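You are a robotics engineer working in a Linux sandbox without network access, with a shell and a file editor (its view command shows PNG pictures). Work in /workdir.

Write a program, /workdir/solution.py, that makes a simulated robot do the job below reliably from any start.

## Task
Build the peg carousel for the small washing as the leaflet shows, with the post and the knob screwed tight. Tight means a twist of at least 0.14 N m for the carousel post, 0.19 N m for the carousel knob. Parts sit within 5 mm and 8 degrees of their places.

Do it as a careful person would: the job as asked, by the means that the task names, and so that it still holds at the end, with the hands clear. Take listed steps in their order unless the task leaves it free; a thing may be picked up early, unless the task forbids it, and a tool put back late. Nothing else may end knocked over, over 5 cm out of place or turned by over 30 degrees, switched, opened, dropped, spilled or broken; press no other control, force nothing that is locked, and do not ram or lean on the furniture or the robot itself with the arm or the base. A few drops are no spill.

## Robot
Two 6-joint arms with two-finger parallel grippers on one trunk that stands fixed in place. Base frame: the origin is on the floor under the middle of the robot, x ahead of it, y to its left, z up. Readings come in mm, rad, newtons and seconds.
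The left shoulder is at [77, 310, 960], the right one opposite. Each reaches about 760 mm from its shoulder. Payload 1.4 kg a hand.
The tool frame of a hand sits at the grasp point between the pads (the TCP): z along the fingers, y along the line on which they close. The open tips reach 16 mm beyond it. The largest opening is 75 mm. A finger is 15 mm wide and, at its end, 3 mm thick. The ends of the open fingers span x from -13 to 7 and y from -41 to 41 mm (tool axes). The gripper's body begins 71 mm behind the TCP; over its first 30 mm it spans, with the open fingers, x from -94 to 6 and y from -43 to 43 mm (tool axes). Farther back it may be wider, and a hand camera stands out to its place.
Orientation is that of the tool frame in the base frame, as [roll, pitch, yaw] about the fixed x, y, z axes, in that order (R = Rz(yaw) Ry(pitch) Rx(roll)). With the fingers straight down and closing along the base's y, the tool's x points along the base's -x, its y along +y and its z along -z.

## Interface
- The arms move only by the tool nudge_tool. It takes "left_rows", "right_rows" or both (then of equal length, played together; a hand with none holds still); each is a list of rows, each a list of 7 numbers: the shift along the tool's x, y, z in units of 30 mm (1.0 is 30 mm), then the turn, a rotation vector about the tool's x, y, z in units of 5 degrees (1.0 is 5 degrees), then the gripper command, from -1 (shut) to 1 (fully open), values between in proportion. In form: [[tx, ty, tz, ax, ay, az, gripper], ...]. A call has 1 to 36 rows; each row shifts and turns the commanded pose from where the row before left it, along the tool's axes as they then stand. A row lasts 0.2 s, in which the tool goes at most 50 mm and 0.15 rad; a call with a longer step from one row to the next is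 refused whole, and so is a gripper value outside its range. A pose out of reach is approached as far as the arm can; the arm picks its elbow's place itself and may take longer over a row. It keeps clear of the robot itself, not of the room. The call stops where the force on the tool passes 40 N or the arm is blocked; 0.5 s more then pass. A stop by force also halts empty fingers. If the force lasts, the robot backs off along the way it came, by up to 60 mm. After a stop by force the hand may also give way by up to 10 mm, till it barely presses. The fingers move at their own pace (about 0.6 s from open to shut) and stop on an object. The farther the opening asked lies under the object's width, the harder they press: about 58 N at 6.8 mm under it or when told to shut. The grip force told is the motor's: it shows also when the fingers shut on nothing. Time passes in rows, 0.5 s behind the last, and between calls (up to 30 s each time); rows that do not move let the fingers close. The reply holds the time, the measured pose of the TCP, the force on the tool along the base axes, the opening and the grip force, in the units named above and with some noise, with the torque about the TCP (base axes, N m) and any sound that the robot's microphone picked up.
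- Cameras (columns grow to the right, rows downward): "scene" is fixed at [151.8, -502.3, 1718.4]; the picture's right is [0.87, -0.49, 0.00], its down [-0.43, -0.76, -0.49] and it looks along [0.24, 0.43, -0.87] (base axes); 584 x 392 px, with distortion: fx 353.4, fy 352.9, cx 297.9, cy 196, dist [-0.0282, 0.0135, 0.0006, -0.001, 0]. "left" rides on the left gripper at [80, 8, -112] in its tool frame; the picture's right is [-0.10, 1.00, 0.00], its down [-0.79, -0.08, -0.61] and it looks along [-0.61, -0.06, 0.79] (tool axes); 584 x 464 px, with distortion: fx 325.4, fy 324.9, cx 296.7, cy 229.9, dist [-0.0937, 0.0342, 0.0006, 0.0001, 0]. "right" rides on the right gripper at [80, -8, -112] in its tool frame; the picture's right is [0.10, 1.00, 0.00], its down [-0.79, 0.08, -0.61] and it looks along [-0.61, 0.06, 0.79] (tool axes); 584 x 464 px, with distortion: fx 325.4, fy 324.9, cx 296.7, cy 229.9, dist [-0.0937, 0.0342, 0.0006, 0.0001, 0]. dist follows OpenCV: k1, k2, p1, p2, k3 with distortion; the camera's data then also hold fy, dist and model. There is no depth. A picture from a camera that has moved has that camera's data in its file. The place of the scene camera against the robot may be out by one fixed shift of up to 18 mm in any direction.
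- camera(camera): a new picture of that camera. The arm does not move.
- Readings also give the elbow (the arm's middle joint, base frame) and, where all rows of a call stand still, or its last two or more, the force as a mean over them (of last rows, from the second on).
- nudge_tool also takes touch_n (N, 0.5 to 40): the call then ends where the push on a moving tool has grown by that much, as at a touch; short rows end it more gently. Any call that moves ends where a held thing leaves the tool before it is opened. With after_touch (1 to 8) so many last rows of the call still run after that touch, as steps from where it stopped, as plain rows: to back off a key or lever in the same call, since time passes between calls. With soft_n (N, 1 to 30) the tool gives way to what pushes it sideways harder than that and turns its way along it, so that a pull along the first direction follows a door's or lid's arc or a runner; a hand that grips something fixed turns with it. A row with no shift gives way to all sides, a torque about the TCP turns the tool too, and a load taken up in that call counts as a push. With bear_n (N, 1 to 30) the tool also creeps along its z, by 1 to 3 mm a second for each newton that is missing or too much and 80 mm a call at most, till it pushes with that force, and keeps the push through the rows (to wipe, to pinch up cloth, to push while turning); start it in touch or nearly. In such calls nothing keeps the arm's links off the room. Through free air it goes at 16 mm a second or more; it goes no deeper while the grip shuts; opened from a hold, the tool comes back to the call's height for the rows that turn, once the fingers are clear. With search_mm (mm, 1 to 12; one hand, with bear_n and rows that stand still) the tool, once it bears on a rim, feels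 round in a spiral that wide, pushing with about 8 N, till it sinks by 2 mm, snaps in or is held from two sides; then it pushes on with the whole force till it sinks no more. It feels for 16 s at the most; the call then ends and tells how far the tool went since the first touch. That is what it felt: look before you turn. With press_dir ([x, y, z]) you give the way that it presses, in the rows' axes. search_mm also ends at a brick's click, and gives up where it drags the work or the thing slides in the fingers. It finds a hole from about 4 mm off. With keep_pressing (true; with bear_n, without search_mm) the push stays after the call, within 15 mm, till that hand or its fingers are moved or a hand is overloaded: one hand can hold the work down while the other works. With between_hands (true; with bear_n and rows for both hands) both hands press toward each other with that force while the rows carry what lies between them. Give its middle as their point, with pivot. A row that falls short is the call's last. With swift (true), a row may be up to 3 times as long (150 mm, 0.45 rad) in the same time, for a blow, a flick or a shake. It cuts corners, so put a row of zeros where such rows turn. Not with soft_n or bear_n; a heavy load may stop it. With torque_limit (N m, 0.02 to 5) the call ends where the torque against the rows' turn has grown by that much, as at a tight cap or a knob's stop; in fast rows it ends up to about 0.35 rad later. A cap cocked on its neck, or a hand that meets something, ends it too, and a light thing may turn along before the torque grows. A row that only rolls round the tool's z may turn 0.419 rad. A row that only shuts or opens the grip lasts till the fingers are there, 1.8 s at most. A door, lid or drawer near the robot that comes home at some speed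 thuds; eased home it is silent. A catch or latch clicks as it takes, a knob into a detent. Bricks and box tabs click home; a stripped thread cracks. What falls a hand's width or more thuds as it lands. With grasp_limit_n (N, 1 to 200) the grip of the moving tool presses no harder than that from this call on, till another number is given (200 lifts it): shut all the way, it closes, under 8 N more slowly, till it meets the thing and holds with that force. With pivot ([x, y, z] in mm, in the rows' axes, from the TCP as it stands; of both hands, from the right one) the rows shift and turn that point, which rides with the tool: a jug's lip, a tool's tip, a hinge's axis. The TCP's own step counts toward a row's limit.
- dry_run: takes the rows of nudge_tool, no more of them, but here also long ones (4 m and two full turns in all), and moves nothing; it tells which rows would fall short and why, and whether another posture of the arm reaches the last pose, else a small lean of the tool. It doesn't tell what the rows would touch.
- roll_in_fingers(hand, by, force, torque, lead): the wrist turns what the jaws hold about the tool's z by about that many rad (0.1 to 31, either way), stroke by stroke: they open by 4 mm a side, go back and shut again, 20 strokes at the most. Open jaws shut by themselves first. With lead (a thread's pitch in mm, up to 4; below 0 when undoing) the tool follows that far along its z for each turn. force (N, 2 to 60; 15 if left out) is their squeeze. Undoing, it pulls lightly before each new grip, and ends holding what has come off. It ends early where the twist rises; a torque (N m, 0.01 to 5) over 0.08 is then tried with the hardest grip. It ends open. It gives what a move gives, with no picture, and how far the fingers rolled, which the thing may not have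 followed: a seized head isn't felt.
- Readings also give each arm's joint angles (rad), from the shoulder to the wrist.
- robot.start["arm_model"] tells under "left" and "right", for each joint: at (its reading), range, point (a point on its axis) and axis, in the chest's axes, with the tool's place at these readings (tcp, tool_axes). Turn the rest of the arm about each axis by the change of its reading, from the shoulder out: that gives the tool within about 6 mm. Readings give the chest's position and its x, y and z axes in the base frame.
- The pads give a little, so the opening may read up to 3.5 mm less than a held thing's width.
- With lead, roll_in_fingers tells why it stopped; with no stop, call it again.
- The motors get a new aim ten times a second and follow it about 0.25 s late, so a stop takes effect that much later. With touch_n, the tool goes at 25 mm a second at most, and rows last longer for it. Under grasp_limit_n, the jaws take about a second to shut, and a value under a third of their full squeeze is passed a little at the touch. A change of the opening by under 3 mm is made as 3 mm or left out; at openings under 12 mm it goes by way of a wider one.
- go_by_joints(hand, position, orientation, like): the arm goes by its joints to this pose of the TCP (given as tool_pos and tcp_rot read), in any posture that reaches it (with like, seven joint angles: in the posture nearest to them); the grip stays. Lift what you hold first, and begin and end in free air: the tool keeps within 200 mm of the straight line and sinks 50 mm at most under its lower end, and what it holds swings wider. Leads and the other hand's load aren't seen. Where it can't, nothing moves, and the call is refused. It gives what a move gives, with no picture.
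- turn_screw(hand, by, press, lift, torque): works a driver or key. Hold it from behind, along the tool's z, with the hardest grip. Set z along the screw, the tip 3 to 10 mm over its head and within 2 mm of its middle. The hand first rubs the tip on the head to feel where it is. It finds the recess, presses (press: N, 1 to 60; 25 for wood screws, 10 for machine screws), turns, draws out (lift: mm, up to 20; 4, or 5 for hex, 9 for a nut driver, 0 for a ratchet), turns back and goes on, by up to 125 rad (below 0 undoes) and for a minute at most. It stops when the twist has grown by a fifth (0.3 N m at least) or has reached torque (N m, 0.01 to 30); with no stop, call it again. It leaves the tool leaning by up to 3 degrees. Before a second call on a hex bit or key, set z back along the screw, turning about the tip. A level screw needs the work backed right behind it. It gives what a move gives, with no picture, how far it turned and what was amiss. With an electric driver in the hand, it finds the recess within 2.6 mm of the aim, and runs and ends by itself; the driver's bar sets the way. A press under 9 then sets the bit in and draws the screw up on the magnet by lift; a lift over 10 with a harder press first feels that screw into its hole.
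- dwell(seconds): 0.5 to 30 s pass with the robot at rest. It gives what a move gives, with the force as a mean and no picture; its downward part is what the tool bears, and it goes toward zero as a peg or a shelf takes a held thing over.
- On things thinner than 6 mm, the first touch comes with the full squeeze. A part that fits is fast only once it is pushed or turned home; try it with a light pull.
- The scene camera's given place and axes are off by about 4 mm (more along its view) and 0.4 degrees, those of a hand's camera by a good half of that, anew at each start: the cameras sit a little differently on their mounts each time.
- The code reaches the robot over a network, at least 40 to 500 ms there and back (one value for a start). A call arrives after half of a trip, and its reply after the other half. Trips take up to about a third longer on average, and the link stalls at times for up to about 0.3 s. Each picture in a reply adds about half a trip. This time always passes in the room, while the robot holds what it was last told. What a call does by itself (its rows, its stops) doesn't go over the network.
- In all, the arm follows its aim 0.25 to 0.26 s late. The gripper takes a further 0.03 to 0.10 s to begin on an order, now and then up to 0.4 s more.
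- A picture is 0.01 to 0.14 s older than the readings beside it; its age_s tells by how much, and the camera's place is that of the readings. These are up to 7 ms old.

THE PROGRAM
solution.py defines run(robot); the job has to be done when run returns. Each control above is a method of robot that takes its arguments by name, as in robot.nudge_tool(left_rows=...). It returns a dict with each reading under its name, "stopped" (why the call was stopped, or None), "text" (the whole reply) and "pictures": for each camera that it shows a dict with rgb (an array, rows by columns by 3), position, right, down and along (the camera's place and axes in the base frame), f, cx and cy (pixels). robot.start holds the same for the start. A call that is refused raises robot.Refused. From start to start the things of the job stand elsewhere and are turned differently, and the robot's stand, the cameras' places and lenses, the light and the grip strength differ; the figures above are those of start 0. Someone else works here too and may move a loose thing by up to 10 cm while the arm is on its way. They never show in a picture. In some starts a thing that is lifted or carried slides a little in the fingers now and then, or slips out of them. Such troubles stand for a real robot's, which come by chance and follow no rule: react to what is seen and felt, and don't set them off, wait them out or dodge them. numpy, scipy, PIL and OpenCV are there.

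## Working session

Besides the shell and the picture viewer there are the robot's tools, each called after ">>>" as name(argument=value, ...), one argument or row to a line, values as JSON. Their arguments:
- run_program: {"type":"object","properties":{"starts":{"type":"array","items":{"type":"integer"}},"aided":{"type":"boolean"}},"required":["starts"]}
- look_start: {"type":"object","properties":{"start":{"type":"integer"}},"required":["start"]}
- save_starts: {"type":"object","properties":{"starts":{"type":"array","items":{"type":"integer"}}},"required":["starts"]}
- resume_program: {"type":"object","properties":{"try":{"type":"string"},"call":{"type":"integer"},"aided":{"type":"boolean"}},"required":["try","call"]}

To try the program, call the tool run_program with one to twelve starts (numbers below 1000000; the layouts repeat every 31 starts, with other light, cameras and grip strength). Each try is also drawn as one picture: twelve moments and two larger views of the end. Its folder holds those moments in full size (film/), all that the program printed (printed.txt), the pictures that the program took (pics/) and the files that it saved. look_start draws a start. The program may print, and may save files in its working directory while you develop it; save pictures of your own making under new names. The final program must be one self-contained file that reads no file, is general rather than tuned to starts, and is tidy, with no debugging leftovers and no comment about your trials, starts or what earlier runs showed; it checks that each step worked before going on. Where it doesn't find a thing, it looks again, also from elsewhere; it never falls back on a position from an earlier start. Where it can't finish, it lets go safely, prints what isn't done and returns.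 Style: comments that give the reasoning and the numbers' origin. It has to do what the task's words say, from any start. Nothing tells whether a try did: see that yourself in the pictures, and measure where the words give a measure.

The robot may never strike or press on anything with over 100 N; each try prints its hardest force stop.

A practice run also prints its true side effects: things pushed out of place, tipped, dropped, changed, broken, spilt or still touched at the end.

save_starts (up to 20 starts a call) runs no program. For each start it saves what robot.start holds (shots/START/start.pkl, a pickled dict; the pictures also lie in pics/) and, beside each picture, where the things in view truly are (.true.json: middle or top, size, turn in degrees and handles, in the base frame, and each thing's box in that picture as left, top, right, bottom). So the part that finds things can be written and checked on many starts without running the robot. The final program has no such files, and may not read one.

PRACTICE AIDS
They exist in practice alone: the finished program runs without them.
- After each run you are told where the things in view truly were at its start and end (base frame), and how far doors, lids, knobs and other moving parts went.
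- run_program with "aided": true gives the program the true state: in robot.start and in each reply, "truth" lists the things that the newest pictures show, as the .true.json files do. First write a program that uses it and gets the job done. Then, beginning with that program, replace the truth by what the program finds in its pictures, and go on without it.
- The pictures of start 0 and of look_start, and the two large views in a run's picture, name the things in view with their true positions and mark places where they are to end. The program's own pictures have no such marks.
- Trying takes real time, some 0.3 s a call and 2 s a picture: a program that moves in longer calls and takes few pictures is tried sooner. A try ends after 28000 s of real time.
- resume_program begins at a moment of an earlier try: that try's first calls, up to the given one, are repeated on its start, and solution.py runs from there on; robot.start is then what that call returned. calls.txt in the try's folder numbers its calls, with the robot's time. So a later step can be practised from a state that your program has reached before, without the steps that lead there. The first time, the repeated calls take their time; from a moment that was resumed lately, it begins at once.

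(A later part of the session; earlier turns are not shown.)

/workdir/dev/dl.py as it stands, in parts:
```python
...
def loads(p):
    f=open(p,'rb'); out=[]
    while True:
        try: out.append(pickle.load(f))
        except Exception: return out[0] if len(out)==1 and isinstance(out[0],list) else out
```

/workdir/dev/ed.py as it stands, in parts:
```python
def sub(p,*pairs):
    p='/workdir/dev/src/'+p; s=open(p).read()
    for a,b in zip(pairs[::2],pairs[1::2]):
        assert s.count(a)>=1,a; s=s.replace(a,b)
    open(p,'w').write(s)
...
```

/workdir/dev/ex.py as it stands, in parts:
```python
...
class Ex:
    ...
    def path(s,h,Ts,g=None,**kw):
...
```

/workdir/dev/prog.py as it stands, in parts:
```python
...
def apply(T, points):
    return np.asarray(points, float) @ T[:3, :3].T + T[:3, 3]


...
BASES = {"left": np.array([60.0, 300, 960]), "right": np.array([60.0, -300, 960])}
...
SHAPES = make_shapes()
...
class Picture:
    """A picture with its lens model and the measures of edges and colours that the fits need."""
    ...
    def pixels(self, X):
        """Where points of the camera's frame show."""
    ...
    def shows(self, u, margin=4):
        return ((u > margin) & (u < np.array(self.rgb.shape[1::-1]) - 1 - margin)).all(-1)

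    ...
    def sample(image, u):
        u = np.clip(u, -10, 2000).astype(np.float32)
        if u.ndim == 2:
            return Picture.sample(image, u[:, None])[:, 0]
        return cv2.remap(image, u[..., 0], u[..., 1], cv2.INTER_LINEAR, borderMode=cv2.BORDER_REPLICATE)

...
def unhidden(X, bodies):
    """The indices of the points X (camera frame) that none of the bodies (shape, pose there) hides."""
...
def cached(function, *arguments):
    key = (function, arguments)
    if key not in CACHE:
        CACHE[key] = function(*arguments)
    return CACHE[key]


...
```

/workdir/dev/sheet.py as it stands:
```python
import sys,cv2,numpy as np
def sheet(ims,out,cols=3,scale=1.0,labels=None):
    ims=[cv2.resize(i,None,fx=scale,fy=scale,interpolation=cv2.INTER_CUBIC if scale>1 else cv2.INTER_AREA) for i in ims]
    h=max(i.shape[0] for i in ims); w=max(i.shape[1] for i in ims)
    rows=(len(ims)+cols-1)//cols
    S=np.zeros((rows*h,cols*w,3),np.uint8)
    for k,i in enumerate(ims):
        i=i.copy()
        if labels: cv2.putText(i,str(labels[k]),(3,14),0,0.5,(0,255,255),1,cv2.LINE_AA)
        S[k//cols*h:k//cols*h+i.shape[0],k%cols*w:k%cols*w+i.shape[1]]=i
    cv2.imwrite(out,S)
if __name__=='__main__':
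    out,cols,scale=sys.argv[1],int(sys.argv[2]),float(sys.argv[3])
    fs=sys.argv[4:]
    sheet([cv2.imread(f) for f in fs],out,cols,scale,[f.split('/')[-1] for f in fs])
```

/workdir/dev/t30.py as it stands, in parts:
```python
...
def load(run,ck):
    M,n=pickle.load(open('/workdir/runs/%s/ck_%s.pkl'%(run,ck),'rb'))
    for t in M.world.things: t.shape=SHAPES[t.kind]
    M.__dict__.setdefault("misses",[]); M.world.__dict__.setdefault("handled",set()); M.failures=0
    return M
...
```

```bash
cd /workdir/dev; export OMP_NUM_THREADS=1; cat > t47.py <<'E'
from dl import *
import glob,os,multiprocessing as mp
rng=np.random.default_rng(0)
def one(run):
    if not os.path.exists(run+'/looks.pkl') or not os.path.exists(run+'/look010.png'): return None
    L=loads(run+'/looks.pkl'); out={}
    for i in list(range(6,40))+list(range(40,len(L),6)):
        if i>=len(L) or not os.path.exists(run+'/look%03d.png'%i): continue
        l=L[i]; f,c,d=l['lens']
        P=Picture(dict(rgb=cv2.imread(run+'/look%03d.png'%i)[...,::-1].copy(),f=f[0],fy=f[1],cx=c[0],cy=c[1],dist=d,right=[1,0,0],down=[0,1,0],along=[0,0,1],position=[0,0,0]))
        B=[(cached(hand_outline,round(l['open'][h])),l['tools'][h]) for h in BASES]+[(SHAPES[k],T) for k,T in l['things'] if k in SHAPES and k!='leaflet']
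        o=out.setdefault(l['side'],{})
        def take(name,X,others):
            X=X[(X[:,2]>20)&(X[:,2]<480)&P.shows(P.pixels(X))]; X=X[unhidden(X,others)]
            if len(X): o.setdefault(name,[]).append(P.sample(P.smooth,P.pixels(X)))
        for j,(s,T) in enumerate(B[2:]):
            k=[k for k in SHAPES if SHAPES[k] is s][0]; oth=B[:j+2]+B[j+3:]
            if s.colour: take(k,apply(T,s.core),oth)
            else:
                take('tray',apply(T,np.c_[rng.uniform(-120,120,30),rng.uniform(-150,150,30),np.zeros(30)+.1]),B)
                p=np.c_[rng.uniform(-120,120,30),rng.choice([-1,1],30)*rng.uniform(180,200,30),np.zeros(30)-6]
                take('wood',apply(T,p),B)
        o.setdefault('body',[]).append(P.smooth[400:460:6,200:400:8].reshape(-1,3))
        o.setdefault('all',[]).append(P.smooth[::24,::24].reshape(-1,3))
    return os.path.basename(run),{s:{k:np.concatenate(v) for k,v in o.items()} for s,o in out.items()}
if __name__=='__main__':
    runs={}
    for r in sorted(glob.glob('/workdir/runs/0[234]*')):
        if os.path.exists(r+'/look030.png') or '165' in r: runs[r.split('_')[-1]]=r
    with mp.Pool(2) as p: R=dict(x for x in p.map(one,list(runs.values())) if x)
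    pickle.dump(R,open('/tmp/cols.pkl','wb'))
E
time python3 t47.py; cat > t48.py <<'E'
import pickle,numpy as np
R=pickle.load(open('/tmp/cols.pkl','rb')); rows=[]
def rat(c): c=c+4; return c[:,1]/c[:,0],c[:,2]/c[:,1]
for r,S in R.items():
    for s,o in S.items():
        f=lambda k,i,q=50: np.percentile(rat(o[k])[i],q) if k in o else np.nan
        rows.append((f('body',0),f('body',1),f('tray',0),f('tray',1),f('peg',0,25),f('peg',0),f('peg',1),f('wood',0),f('wood',1),f('dish',0),f('dish',1),np.median(o['body'][:,1]),r[4:],s[0]))
print('body g/r b/g | tray | peg g/r25 g/r b/g | wood | dish')
for x in sorted(rows,key=lambda x:x[0]): print('%.2f %.2f | %.2f %.2f | %.2f %.2f %.2f | %.2f %.2f | %.2f %.2f | %.0f %s %s'%x)
E
python3 t48.py
```

```text
body g/r b/g | tray | peg g/r25 g/r b/g | wood | dish
0.73 0.79 | 0.86 0.93 | nan nan nan | 0.59 0.68 | 1.67 0.94 | 27 start165 l
0.74 0.80 | nan nan | nan nan nan | 0.42 0.46 | 1.40 0.95 | 20 start165 r
0.75 0.84 | 0.89 0.98 | 0.69 0.73 0.27 | 0.57 0.62 | 2.34 0.96 | 23 start154 r
0.77 0.77 | 0.91 0.93 | 0.67 0.70 0.22 | 0.55 0.58 | 2.13 0.91 | 26 start60 l
0.78 0.84 | 0.91 0.98 | 0.68 0.72 0.25 | 0.59 0.70 | 2.14 0.96 | 25 start154 l
0.78 0.82 | 0.90 0.95 | 0.68 0.72 0.22 | 0.56 0.61 | 1.90 0.93 | 23 start17 l
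0.79 0.81 | 0.92 0.94 | 0.67 0.71 0.21 | 0.58 0.63 | 2.12 0.93 | 29 start160 l
0.79 0.82 | 0.89 0.93 | 0.67 0.69 0.24 | 0.55 0.62 | 2.05 0.92 | 28 start1 l
0.80 0.82 | 0.90 0.95 | 0.71 0.72 0.24 | 0.53 0.55 | 3.00 0.94 | 31 start7 r
0.80 0.80 | 0.90 0.90 | 0.69 0.72 0.23 | 0.54 0.55 | 1.96 0.88 | 31 start3 l
0.81 0.86 | 0.91 0.97 | 0.71 0.73 0.26 | 0.55 0.60 | 1.94 0.97 | 25 start0 l
0.81 0.87 | 0.91 0.97 | 0.72 0.74 0.25 | 0.55 0.59 | 2.55 0.94 | 26 start28 r
0.81 0.80 | 0.92 0.91 | 0.69 0.72 0.27 | 0.57 0.59 | 1.67 0.95 | 26 start14 l
0.81 0.86 | 0.90 0.94 | 0.72 0.77 0.26 | 0.53 0.57 | 2.51 0.95 | 38 start124 r
0.82 0.84 | 0.95 0.99 | 0.72 0.75 0.26 | 0.63 0.74 | 1.85 0.99 | 33 start124 l
0.82 0.91 | 0.94 1.05 | 0.70 0.72 0.26 | 0.57 0.69 | 1.55 1.04 | 23 start151 l
0.82 0.88 | 0.93 1.00 | 0.71 0.75 0.24 | 0.79 0.96 | 2.04 0.99 | 29 start16 l
0.82 0.82 | 0.95 0.96 | 0.73 0.77 0.25 | 0.59 0.60 | 2.03 0.94 | 34 start127 l
0.82 0.83 | 0.93 0.94 | 0.74 0.76 0.24 | 0.59 0.64 | 2.68 0.93 | 26 start152 r
0.82 0.89 | 0.90 0.96 | 0.70 0.72 0.24 | 0.52 0.58 | 2.49 0.96 | 32 start0 r
0.82 0.83 | 0.94 0.96 | 0.73 0.76 0.26 | 0.62 0.64 | 1.92 0.95 | 37 start34 l
0.83 0.87 | 0.93 0.99 | 0.70 0.74 0.23 | 0.71 0.92 | 2.38 0.97 | 26 start28 l
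0.83 0.87 | 0.89 0.92 | 0.72 0.76 0.26 | 0.51 0.54 | 2.81 0.93 | 40 start18 r
0.83 0.84 | 0.95 0.98 | 0.71 0.74 0.25 | 0.60 0.63 | 2.17 0.96 | 29 start7 l
0.83 0.89 | 0.93 0.98 | 0.74 0.77 0.26 | 0.64 0.68 | 2.61 0.98 | 28 start16 r
0.83 0.86 | 0.93 0.97 | 0.74 0.77 0.28 | 0.56 0.59 | 2.61 0.96 | 30 start125 r
0.83 0.87 | 0.92 0.98 | 0.69 0.71 0.26 | 0.62 0.69 | 1.95 0.97 | 34 start12 l
0.83 0.85 | 0.94 0.97 | 0.72 0.75 0.25 | 0.59 0.64 | 1.80 0.96 | 31 start125 l
0.83 0.87 | 0.91 0.95 | 0.72 0.74 0.26 | 0.56 0.60 | 2.30 0.96 | 39 start160 r
0.83 0.90 | 0.93 0.98 | 0.75 0.79 0.27 | 0.56 0.58 | 2.77 0.98 | 33 start138 r
0.83 0.86 | 0.97 1.01 | 0.73 0.75 0.27 | 0.60 0.63 | 1.96 1.00 | 31 start38 l
0.83 0.86 | 0.93 0.97 | 0.72 0.76 0.25 | 0.83 0.89 | 2.21 0.95 | 39 start4 l
0.83 0.86 | 0.94 0.98 | 0.72 0.75 0.25 | 0.61 0.65 | 1.75 0.98 | 30 start172 l
0.84 0.83 | 0.93 0.94 | 0.70 0.72 0.22 | 0.65 0.74 | 1.70 0.94 | 28 start152 l
0.84 0.88 | 0.93 0.96 | 0.74 0.78 0.28 | 0.55 0.58 | 2.88 0.96 | 37 start23 r
0.84 0.91 | 0.91 0.98 | 0.73 0.76 0.28 | 0.54 0.59 | 2.69 0.96 | 39 start126 r
0.84 0.88 | 0.93 0.96 | 0.74 0.79 0.26 | 0.52 0.54 | 3.03 0.95 | 28 start12 r
0.84 0.83 | 0.96 0.95 | 0.77 0.88 0.32 | 0.55 0.53 | 3.08 0.95 | 28 start38 r
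0.85 0.89 | 0.95 1.02 | 0.71 0.74 0.24 | 0.58 0.66 | 2.25 1.00 | 25 start129 l
0.85 0.87 | 0.94 0.98 | 0.71 0.74 0.24 | 0.58 0.65 | 1.75 0.96 | 32 start23 l
0.85 0.91 | 0.94 1.02 | 0.71 0.73 0.26 | 0.60 0.72 | 2.18 1.00 | 32 start126 l
0.85 0.88 | 0.93 0.97 | 0.76 0.82 0.29 | 0.56 0.57 | 2.61 0.96 | 40 start127 r
0.85 0.82 | 0.98 0.97 | 0.74 0.76 0.25 | 0.62 0.63 | 1.82 0.97 | 26 start153 l
0.85 0.85 | 0.95 0.97 | 0.73 0.77 0.26 | 0.58 0.61 | 2.59 0.94 | 29 start139 l
0.85 0.84 | 0.96 0.97 | 0.74 0.78 0.28 | 0.93 0.95 | 2.30 0.95 | 28 start15 l
0.85 0.84 | 0.97 0.96 | 0.75 0.77 0.26 | 0.56 0.57 | 2.15 0.98 | 31 start153 r
0.85 0.83 | 0.96 0.95 | 0.72 0.75 0.23 | 0.60 0.66 | 1.85 0.97 | 31 start18 l
0.85 0.91 | 0.96 1.04 | 0.73 0.75 0.27 | 0.61 0.71 | 1.80 1.03 | 31 start8 l
0.86 0.89 | 0.96 1.02 | 0.73 0.76 0.27 | 0.69 0.80 | 2.19 1.01 | 32 start20 l
0.86 0.87 | 0.96 0.99 | 0.76 0.79 0.29 | 0.58 0.58 | 2.96 0.98 | 29 start9 r
0.86 0.90 | 0.95 1.01 | 0.73 0.76 0.25 | 0.67 0.77 | 1.94 1.00 | 34 start180 l
0.86 0.86 | 0.94 0.97 | 0.71 0.74 0.26 | 0.62 0.65 | 2.19 0.95 | 29 start10 l
0.86 0.89 | 0.94 0.98 | 0.74 0.78 0.25 | 0.57 0.63 | 2.17 0.98 | 47 start132 l
0.86 0.89 | 0.93 0.97 | 0.77 0.79 0.27 | 0.59 0.62 | 2.65 0.98 | 38 start30 r
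0.86 0.88 | 0.96 0.99 | 0.78 0.81 0.26 | 0.59 0.63 | 2.37 0.95 | 41 start132 r
0.86 0.88 | 0.97 1.00 | 0.77 0.79 0.26 | 0.56 0.58 | 2.96 0.99 | 28 start180 r
0.86 0.88 | 0.98 1.00 | 0.76 0.79 0.27 | 0.58 0.61 | 2.73 0.98 | 27 start17 r
0.87 0.89 | 0.94 0.97 | 0.75 0.78 0.27 | 0.92 0.96 | 2.20 0.97 | 39 start15 r
0.87 0.87 | 0.95 0.94 | 0.77 0.86 0.27 | 0.59 0.59 | 2.69 0.94 | 35 start3 r
0.87 0.91 | 0.96 1.02 | 0.73 0.75 0.25 | 0.61 0.72 | 2.19 1.02 | 35 start19 l
0.87 0.89 | 0.97 1.00 | 0.73 0.77 0.24 | 0.69 0.82 | 1.65 1.01 | 29 start30 l
0.87 0.91 | 0.96 1.01 | 0.73 0.76 0.26 | 0.61 0.69 | 1.92 1.00 | 31 start9 l
0.87 0.90 | 1.00 1.03 | 0.76 0.80 0.24 | 0.61 0.65 | 2.14 1.03 | 20 start138 l
0.88 0.88 | 1.00 1.01 | 0.77 0.81 0.27 | 0.57 0.59 | 2.95 0.98 | 32 start13 r
0.88 0.88 | 0.98 1.00 | 0.77 0.79 0.27 | 0.60 0.65 | 2.78 0.99 | 30 start172 r
0.88 0.86 | 0.66 0.73 | 0.76 0.81 0.33 | 0.62 0.65 | 1.71 1.00 | 34 start14 r
0.88 0.91 | 0.96 0.97 | 0.77 0.80 0.29 | 0.57 0.57 | 2.89 0.98 | 25 start11 r
0.88 0.89 | 0.95 0.96 | 0.78 0.81 0.25 | 0.92 0.96 | 2.62 0.96 | 41 start4 r
0.88 0.88 | 0.96 0.98 | 0.74 0.77 0.25 | 0.57 0.60 | 2.15 0.99 | 27 start11 l
0.89 0.87 | 0.96 0.95 | 0.74 0.78 0.24 | 0.56 0.57 | 2.64 0.94 | 39 start60 r
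0.89 0.90 | 0.99 1.02 | 0.76 0.78 0.26 | 0.61 0.67 | 1.90 1.02 | 31 start29 l
0.90 0.88 | 0.99 0.99 | 0.77 0.80 0.25 | 0.57 0.58 | 2.75 0.97 | 32 start139 r
0.90 0.97 | 0.95 1.04 | 0.76 0.80 0.28 | 0.55 0.63 | 2.76 1.04 | 36 start129 r
0.90 0.91 | 0.97 0.98 | 0.78 0.85 0.26 | 0.58 0.60 | 2.52 0.97 | 57 start34 r
0.90 0.90 | 0.96 0.95 | 0.73 0.77 0.25 | 0.58 0.59 | 2.89 0.97 | 38 start1 r
0.91 1.01 | 0.97 1.07 | 0.75 0.79 0.29 | 0.57 0.66 | 3.09 1.06 | 29 start151 r
0.91 0.89 | 1.00 0.99 | 0.79 0.83 0.29 | 0.75 0.81 | 2.88 0.98 | 37 start10 r
0.92 0.91 | 1.01 1.02 | 0.78 0.81 0.26 | 0.64 0.69 | 2.25 1.00 | 34 start13 l
0.92 0.97 | 0.99 1.05 | 0.78 0.81 0.28 | 0.66 0.74 | 2.74 1.04 | 32 start19 r
0.93 0.96 | 0.99 1.03 | 0.84 0.86 0.28 | 0.59 0.61 | 2.86 1.03 | 40 start20 r
0.93 0.95 | 1.00 1.02 | 0.78 0.80 0.29 | 0.60 0.63 | 2.94 1.01 | 37 start29 r
0.95 1.03 | 1.05 1.12 | 0.83 0.88 0.32 | 0.64 0.73 | 2.88 1.10 | 42 start8 r
real	0m59.143s
user	1m35.219s
sys	0m3.695s
```

```bash
cd /workdir/dev; cat > t49.py <<'E'
import pickle,numpy as np
R=pickle.load(open('/tmp/cols.pkl','rb'))
def rules(c):
    r,g,b=(c+4).T; k=lambda l:np.clip(l*12,0,1)
    return {'y old':k(np.minimum((g-b)/g-.2-1.2*np.maximum(.86-g/r,0),g/r-.66)),
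            'y new':k(np.minimum((g-b)/g-.2-1.2*np.maximum(.86-g/r,0),g/r-.53)),
            't old':k(np.minimum((g-r)/g-.1,(b-r)/g-.04)),
            't new':k(np.minimum((g-r)/g-.07,(b-r)/g-.0)),
            'p old':k(np.minimum(np.minimum(b,g)/r-.6,r/g-.85))*(g>70),
            'p new':k(np.minimum(np.minimum(b,g)/r-.52,r/g-.8))*(g>60)}
for cast in ((1,1,1),(1.08,1,.93),(.94,1,1.05)):
  print(cast)
  for name in rules(np.ones((1,3))):
    s=''
    for kind in {'y':('peg','wood','tray','all'),'t':('dish','arm','knob','wood','tray','all'),'p':('hub','disc','foot','post','wood')}[name[0]]:
        v=[rules(o[kind]*cast)[name].mean() for S in R.values() for o in S.values() if kind in o and len(o[kind])>40]
        s+=' %s %.2f/%.2f/%.2f'%(kind,*np.percentile(v,[2,50,98]))
    print(' ',name,s)
E
python3 t49.py
```

```text
(1, 1, 1)
  y old  peg 0.47/0.87/0.99 wood 0.00/0.00/0.00 tray 0.00/0.00/0.02 all 0.01/0.02/0.05
  y new  peg 0.72/0.99/1.00 wood 0.00/0.00/0.01 tray 0.00/0.00/0.02 all 0.01/0.02/0.06
  t old  dish 0.75/0.99/1.00 arm 0.88/0.98/1.00 knob 0.91/1.00/1.00 wood 0.00/0.00/0.03 tray 0.00/0.02/0.06 all 0.02/0.06/0.09
  t new  dish 0.77/1.00/1.00 arm 0.89/0.99/1.00 knob 0.92/1.00/1.00 wood 0.00/0.00/0.04 tray 0.00/0.02/0.06 all 0.02/0.06/0.09
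  p old  hub 0.52/0.84/1.00 disc 0.96/1.00/1.00 foot 0.15/0.69/1.00 post 0.61/0.95/1.00 wood 0.00/0.12/0.52
  p new  hub 0.63/0.89/1.00 disc 0.97/1.00/1.00 foot 0.25/0.73/1.00 post 0.70/0.98/1.00 wood 0.02/0.17/0.58
(1.08, 1, 0.93)
  y old  peg 0.22/0.55/0.86 wood 0.00/0.00/0.01 tray 0.00/0.00/0.02 all 0.01/0.01/0.04
  y new  peg 0.72/0.98/1.00 wood 0.00/0.00/0.01 tray 0.00/0.00/0.02 all 0.01/0.02/0.05
  t old  dish 0.69/0.97/1.00 arm 0.83/0.97/1.00 knob 0.81/0.96/1.00 wood 0.00/0.00/0.03 tray 0.00/0.01/0.04 all 0.02/0.05/0.08
  t new  dish 0.70/0.98/1.00 arm 0.85/0.97/1.00 knob 0.84/0.98/1.00 wood 0.00/0.00/0.03 tray 0.00/0.01/0.04 all 0.02/0.05/0.08
  p old  hub 0.34/0.77/0.97 disc 0.78/0.98/1.00 foot 0.15/0.69/0.96 post 0.23/0.75/0.98 wood 0.00/0.08/0.47
  p new  hub 0.58/0.89/1.00 disc 0.97/1.00/1.00 foot 0.25/0.74/1.00 post 0.64/0.96/1.00 wood 0.01/0.13/0.53
(0.94, 1, 1.05)
  y old  peg 0.71/0.96/1.00 wood 0.00/0.00/0.01 tray 0.00/0.00/0.02 all 0.01/0.03/0.07
  y new  peg 0.72/0.99/1.00 wood 0.00/0.00/0.02 tray 0.00/0.00/0.02 all 0.01/0.03/0.08
  t old  dish 0.80/1.00/1.00 arm 0.89/0.99/1.00 knob 0.94/1.00/1.00 wood 0.00/0.00/0.04 tray 0.01/0.03/0.07 all 0.03/0.06/0.09
  t new  dish 0.84/1.00/1.00 arm 0.90/0.99/1.00 knob 0.95/1.00/1.00 wood 0.00/0.00/0.05 tray 0.01/0.04/0.09 all 0.03/0.07/0.09
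  p old  hub 0.54/0.83/1.00 disc 0.77/1.00/1.00 foot 0.15/0.68/1.00 post 0.64/0.95/1.00 wood 0.01/0.15/0.56
  p new  hub 0.63/0.89/1.00 disc 0.97/1.00/1.00 foot 0.25/0.73/1.00 post 0.70/0.97/1.00 wood 0.03/0.20/0.61
```

```bash
cd /workdir/dev; ls; wc -l src/*.py; grep -n "def colour_map" -A45 src/c_picture.py
```

```text
__pycache__
b0.pkl
b1.pkl
b2.pkl
build.py
bundle.py
bundle2.py
cmp.sh
dl.py
e1.py
e40.py
e41.py
e42.py
e43.py
e44.py
e45.py
ed.py
errfit.py
ex.py
feas.py
feas2.py
final.py
final_038.py
fing.py
fing2.py
fitgeo.py
geo.py
hz.py
kin.py
lg.sh
mock.py
ov.py
prog.py
q.py
rp.py
sheet.py
side.py
src
src_026
src_028
src_029
src_032
src_033
src_035
src_036
src_037
src_038
st.py
t1.py
t10.py
t11.py
t12.py
t13.py
t14.py
t15.py
t16.py
t17.py
t18.py
t19.py
t2.py
t20.py
t21.py
t22.py
t23.py
t24.py
t25.py
t26.py
t27.py
t28.py
t3.py
t30.py
t31.py
t32.py
t33.py
t34.py
t35.py
t36.py
t37.py
t38.py
t39.py
t4.py
t40.py
t41.py
t42.py
t43.py
t44.py
t45.py
t46.py
t47.py
t48.py
t49.py
t5.py
t6.py
t7.py
t8.py
t9.py
util.py
vis.py
vw.sh
win.sh
x1.py
x1a.py
   204 src/a_geometry.py
   255 src/b_shapes.py
   250 src/c_picture.py
   430 src/d_world.py
   206 src/e_finder.py
   320 src/f_hands.py
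   499 src/g_moves.py
   540 src/h_job.py
  2704 total
105:    def colour_map(self, colour):
106-        """0 to 1 for each pixel. The bounds part teal and yellow from the brown wood and the grey trays."""
107-        if colour not in self.maps:
108-            r, g, b = cv2.split(self.smooth + 4)
109-            if colour == "teal":
110-                level = np.minimum((g - r) / g - 0.10, (b - r) / g - 0.04) * 12
111-            elif colour == "yellow":
112-                level = np.minimum((g - b) / g - 0.2 - 1.2 * np.maximum(0.86 - g / r, 0), g / r - 0.66) * 12
113-            else:
114-                level = np.minimum(np.minimum(b, g) / r - 0.6, r / g - 0.85) * 12 * (g > 70)
115-            self.maps[colour] = np.clip(level, 0, 1)
116-        return self.maps[colour]
117-
118-
119-def unhidden(X, bodies):
120-    """The indices of the points X (camera frame) that none of the bodies (shape, pose there) hides."""
121-    keep = np.arange(len(X))
122-    for shape, T in bodies:
123-        corners = apply(T, shape.corners)
124-        if not len(keep) or not len(corners) or corners[:, 2].max() < 0:
125-            continue
126-        near = np.arange(len(keep))
127-        if corners[:, 2].min() > 5:
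128-            box, x = corners[:, :2] / corners[:, 2:], X[keep, :2] / X[keep, 2:]
129-            near = np.flatnonzero((x > box.min(0)).all(1) & (x < box.max(0)).all(1))
130-        if len(near):
131-            back = inv(T)
132-            keep = np.delete(keep, near[shape.hides(back[:3, 3], apply(back, X[keep[near]]))])
133-    return keep
134-
135-
136-def seen_edges(picture, shape, T, others):
137-    """The edge points and tangents (in its own frame) that show of a shape at T in the camera's frame."""
138-    points, tangents = shape.edges(inv(T)[:3, 3])
139-    X = apply(T, points)
140-    u, _, length = picture.edge_pixels(X, tangents @ T[:3, :3].T)
141-    keep = np.flatnonzero((X[:, 2] > 20) & picture.shows(u) & (length * X[:, 2] > 0.25 * picture.focal[0]))
142-    keep = keep[unhidden(X[keep], [(shape, T)] + others)]
143-    return points[keep], tangents[keep]
144-
145-
146-def colour_share(picture, shape, T, others):
147-    """The share of a shape's unhidden core that shows its colour; 1 where that can't be told."""
148-    if shape.colour is None:
149-        return 1.0
150-    X = apply(T, shape.core)
```

```bash
cd /workdir/dev; cat t32.py; cat t49.py; ls /workdir/runs | tail -30
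```

```text
"""replays the survey pictures of earlier tapes through the present filter and tells its consistency with the truth"""
from dl import *; import glob,re,os,multiprocessing as mp
def data(d):
    c='/tmp/sv_%s.pkl'%os.path.basename(d)
    if not os.path.exists(c):
        n=[int(re.match(r'\[(\d+)',l)[1]) for l in open(d+'/log.txt') if 'SURVEY' in l]
        if not n: return None
        f=open(d+'/tape.pkl','rb'); T=[pickle.load(f) for _ in range(n[0]+1)]; pickle.dump(T,open(c,'wb'))
    return pickle.load(open(c,'rb'))
def score(W,truth):
    TP=truth_poses(truth); rows=[]; res=[]; names=[]
    from scipy.optimize import linear_sum_assignment as lsa
    pairs=[]
    for kind in KIT:
        m=[t for k,T,t in TP if k==kind]; ths=W.all(kind,doubted=False)
        if m and ths: pairs+=[(ths[i],m[j]) for i,j in zip(*lsa(cdist([apply(t.T,(t.shape.low+t.shape.high)/2) for t in ths],[t['centre'] for t in m])**2))]
    for th,t in pairs:
        mid=(th.shape.low+th.shape.high)/2; c=apply(th.T,mid)
        if t['tilt']>5: continue
        J=(th.T[:3,:3]@np.c_[np.eye(3),-skew(mid)]@W.unit(th.index))[:2]; rows+=list(J); res+=list((c-t['centre'])[:2]); names.append(th.kind)
    if not rows: return 0,0,0,0
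    J=np.array(rows); r=np.array(res); S=J@W.cov@J.T+0.12*np.eye(len(r))
    P=(r.reshape(-1,2)); return len(names),r@np.linalg.solve(S,r)/len(r),np.abs(P-np.median(P,0)).max(),np.linalg.norm(np.median(P,0))
def one(d,verbose=False):
    T=data(d)
    if T is None: return ''
    class Fake:
        start=T[0]
    rig=Rig(Fake()); W=rig.world; out=[]; truth={}
    t0=time.time()
    for n,k,r in T[1:]:
        if not isinstance(r,dict): continue
        if n!='camera':
            rig.reply=r
            for s in BASES: W.follow(s,joints_for(s,read_pose(r,s)))
            continue
        side=k['camera']; p=dict(r['pictures'][side]); p['rgb']=cv2.imdecode(p['rgb'],1); P=Picture(p); rig.follow_camera(side,P)
        W.see(P,side,rig.openings(),most=30); Finder(W,P,side,rig.openings(),0.8).find_all(); tr=r['truth']
        if verbose: print(side,np.round(score(W,T[0]["truth"]),1),len(W.things),[t.kind for t in W.things if t.doubted],(W.errors[side][:9]/np.r_[[DEG]*6,1,1,1]).round(1))
    n,chi,rel,ab=score(W,tr if len(tr)>=len(T[0]['truth']) else T[0]['truth'])
    loc=[apply(inv(W.one(a).T),W.one(b).T[:3,3]).round()[:2] if W.one(a) and W.one(b) else None for a,b in(('arm tray','knob'),('peg tray','dish'),('peg tray','post'))]
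    return str(loc).replace('array','')+str([t.kind for t in W.things if t.unseen])+' %s things %d chi %.1f rel %.1f abs %.0f doubted %d (%.0fs)'%(os.path.basename(d),len(W.things),chi,rel,ab,sum(t.doubted for t in W.things),time.time()-t0)
if __name__=='__main__':
    ds=[d for a in sys.argv[1:] for d in sorted(glob.glob('/workdir/runs/%s*'%a)) if os.path.exists(d+'/tape.pkl')]
    if len(ds)==1: print(one(ds[0],True))
    else:
        with mp.Pool(2) as p:
            for s in p.imap(one,ds): s and print(s,flush=True)
import pickle,numpy as np
R=pickle.load(open('/tmp/cols.pkl','rb'))
def rules(c):
    r,g,b=(c+4).T; k=lambda l:np.clip(l*12,0,1)
    return {'y old':k(np.minimum((g-b)/g-.2-1.2*np.maximum(.86-g/r,0),g/r-.66)),
            'y new':k(np.minimum((g-b)/g-.2-1.2*np.maximum(.86-g/r,0),g/r-.53)),
            't old':k(np.minimum((g-r)/g-.1,(b-r)/g-.04)),
            't new':k(np.minimum((g-r)/g-.07,(b-r)/g-.0)),
            'p old':k(np.minimum(np.minimum(b,g)/r-.6,r/g-.85))*(g>70),
            'p new':k(np.minimum(np.minimum(b,g)/r-.52,r/g-.8))*(g>60)}
for cast in ((1,1,1),(1.08,1,.93),(.94,1,1.05)):
  print(cast)
  for name in rules(np.ones((1,3))):
    s=''
    for kind in {'y':('peg','wood','tray','all'),'t':('dish','arm','knob','wood','tray','all'),'p':('hub','disc','foot','post','wood')}[name[0]]:
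        v=[rules(o[kind]*cast)[name].mean() for S in R.values() for o in S.values() if kind in o and len(o[kind])>40]
        s+=' %s %.2f/%.2f/%.2f'%(kind,*np.percentile(v,[2,50,98]))
    print(' ',name,s)
036_start38
036_start60
037_start10
037_start11
037_start14
037_start15
037_start16
037_start17
037_start18
037_start30
038_start114
038_start117
038_start118
038_start119
039_start124
039_start125
039_start126
039_start127
039_start129
039_start132
039_start138
039_start139
039_start151
039_start152
039_start153
039_start154
040_start160
040_start165
040_start172
040_start180
```

```bash
cd /workdir/dev; export OMP_NUM_THREADS=1; python3 - <<'E'
from ed import *
sub('c_picture.py','(g - r) / g - 0.10, (b - r) / g - 0.04','(g - r) / g - 0.08, (b - r) / g - 0.02',
 'g / r - 0.66) * 12','g / r - 0.53) * 12',
 'np.minimum(b, g) / r - 0.6, r / g - 0.85) * 12 * (g > 70)','np.minimum(b, g) / r - 0.52, r / g - 0.8) * 12 * (g > 60)')
E
python3 build.py; time python3 t32.py 039 040
```

```text
[([  1., 137.]), ([-40.,  98.]), ([ 85., 116.])][] 039_start124 things 20 chi 0.9 rel 2.0 abs 13 doubted 0 (40s)
[([  1., 136.]), ([-40.,  98.]), ([ 85., 116.])][] 039_start125 things 20 chi 0.8 rel 4.6 abs 13 doubted 0 (38s)
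[([  1., 137.]), ([-40.,  97.]), ([ 85., 116.])][] 039_start126 things 19 chi 0.8 rel 3.1 abs 4 doubted 0 (47s)
[([  2., 138.]), ([-40.,  97.]), ([ 85., 116.])][] 039_start127 things 19 chi 0.4 rel 1.6 abs 4 doubted 0 (40s)
[([  2., 137.]), ([-40.,  98.]), ([ 85., 116.])][] 039_start129 things 20 chi 0.6 rel 3.4 abs 7 doubted 0 (44s)
[([  1., 134.]), ([-40.,  98.]), ([ 85., 116.])][] 039_start132 things 20 chi 0.3 rel 1.9 abs 4 doubted 0 (40s)
[([  1., 136.]), ([-40.,  97.]), ([ 85., 116.])][] 039_start138 things 20 chi 0.5 rel 2.0 abs 11 doubted 0 (32s)
[([  2., 133.]), ([-40.,  97.]), ([ 86., 116.])][] 039_start139 things 20 chi 0.7 rel 1.1 abs 3 doubted 0 (53s)
[([  0., 136.]), ([-40.,  98.]), ([ 85., 116.])][] 039_start151 things 20 chi 0.9 rel 3.1 abs 4 doubted 0 (49s)
[([  1., 137.]), ([-40.,  97.]), ([ 85., 116.])][] 039_start152 things 20 chi 0.7 rel 1.0 abs 6 doubted 0 (60s)
[([  0., 135.]), ([-40.,  98.]), ([ 85., 116.])][] 039_start153 things 20 chi 1.0 rel 3.9 abs 3 doubted 0 (43s)
[([  1., 137.]), ([-40.,  98.]), ([ 85., 116.])][] 039_start154 things 20 chi 0.3 rel 2.1 abs 4 doubted 0 (37s)
[([  1., 137.]), ([-40.,  98.]), ([ 85., 116.])][] 040_start160 things 20 chi 0.6 rel 4.5 abs 7 doubted 0 (55s)multiprocessing.pool.RemoteTraceback: 
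"""
Traceback (most recent call last):
  File "/workdir/dev/t32.py", line 25, in one
    T=data(d)
  File "/workdir/dev/t32.py", line 6, in data
    n=[int(re.match(r'\[(\d+)',l)[1]) for l in open(d+'/log.txt') if 'SURVEY' in l]
           ~~~~~~~~~~~~~~~~~~~~~~^^^
TypeError: 'NoneType' object is not subscriptable
"""

The above exception was the direct cause of the following exception:

Traceback (most recent call last):
  File "/workdir/dev/t32.py", line 48, in <module>
    for s in p.imap(one,ds): s and print(s,flush=True)
             ~~~~~~^^^^^^^^
TypeError: 'NoneType' object is not subscriptable

real	5m4.628s
user	9m57.670s
sys	0m2.849s
```

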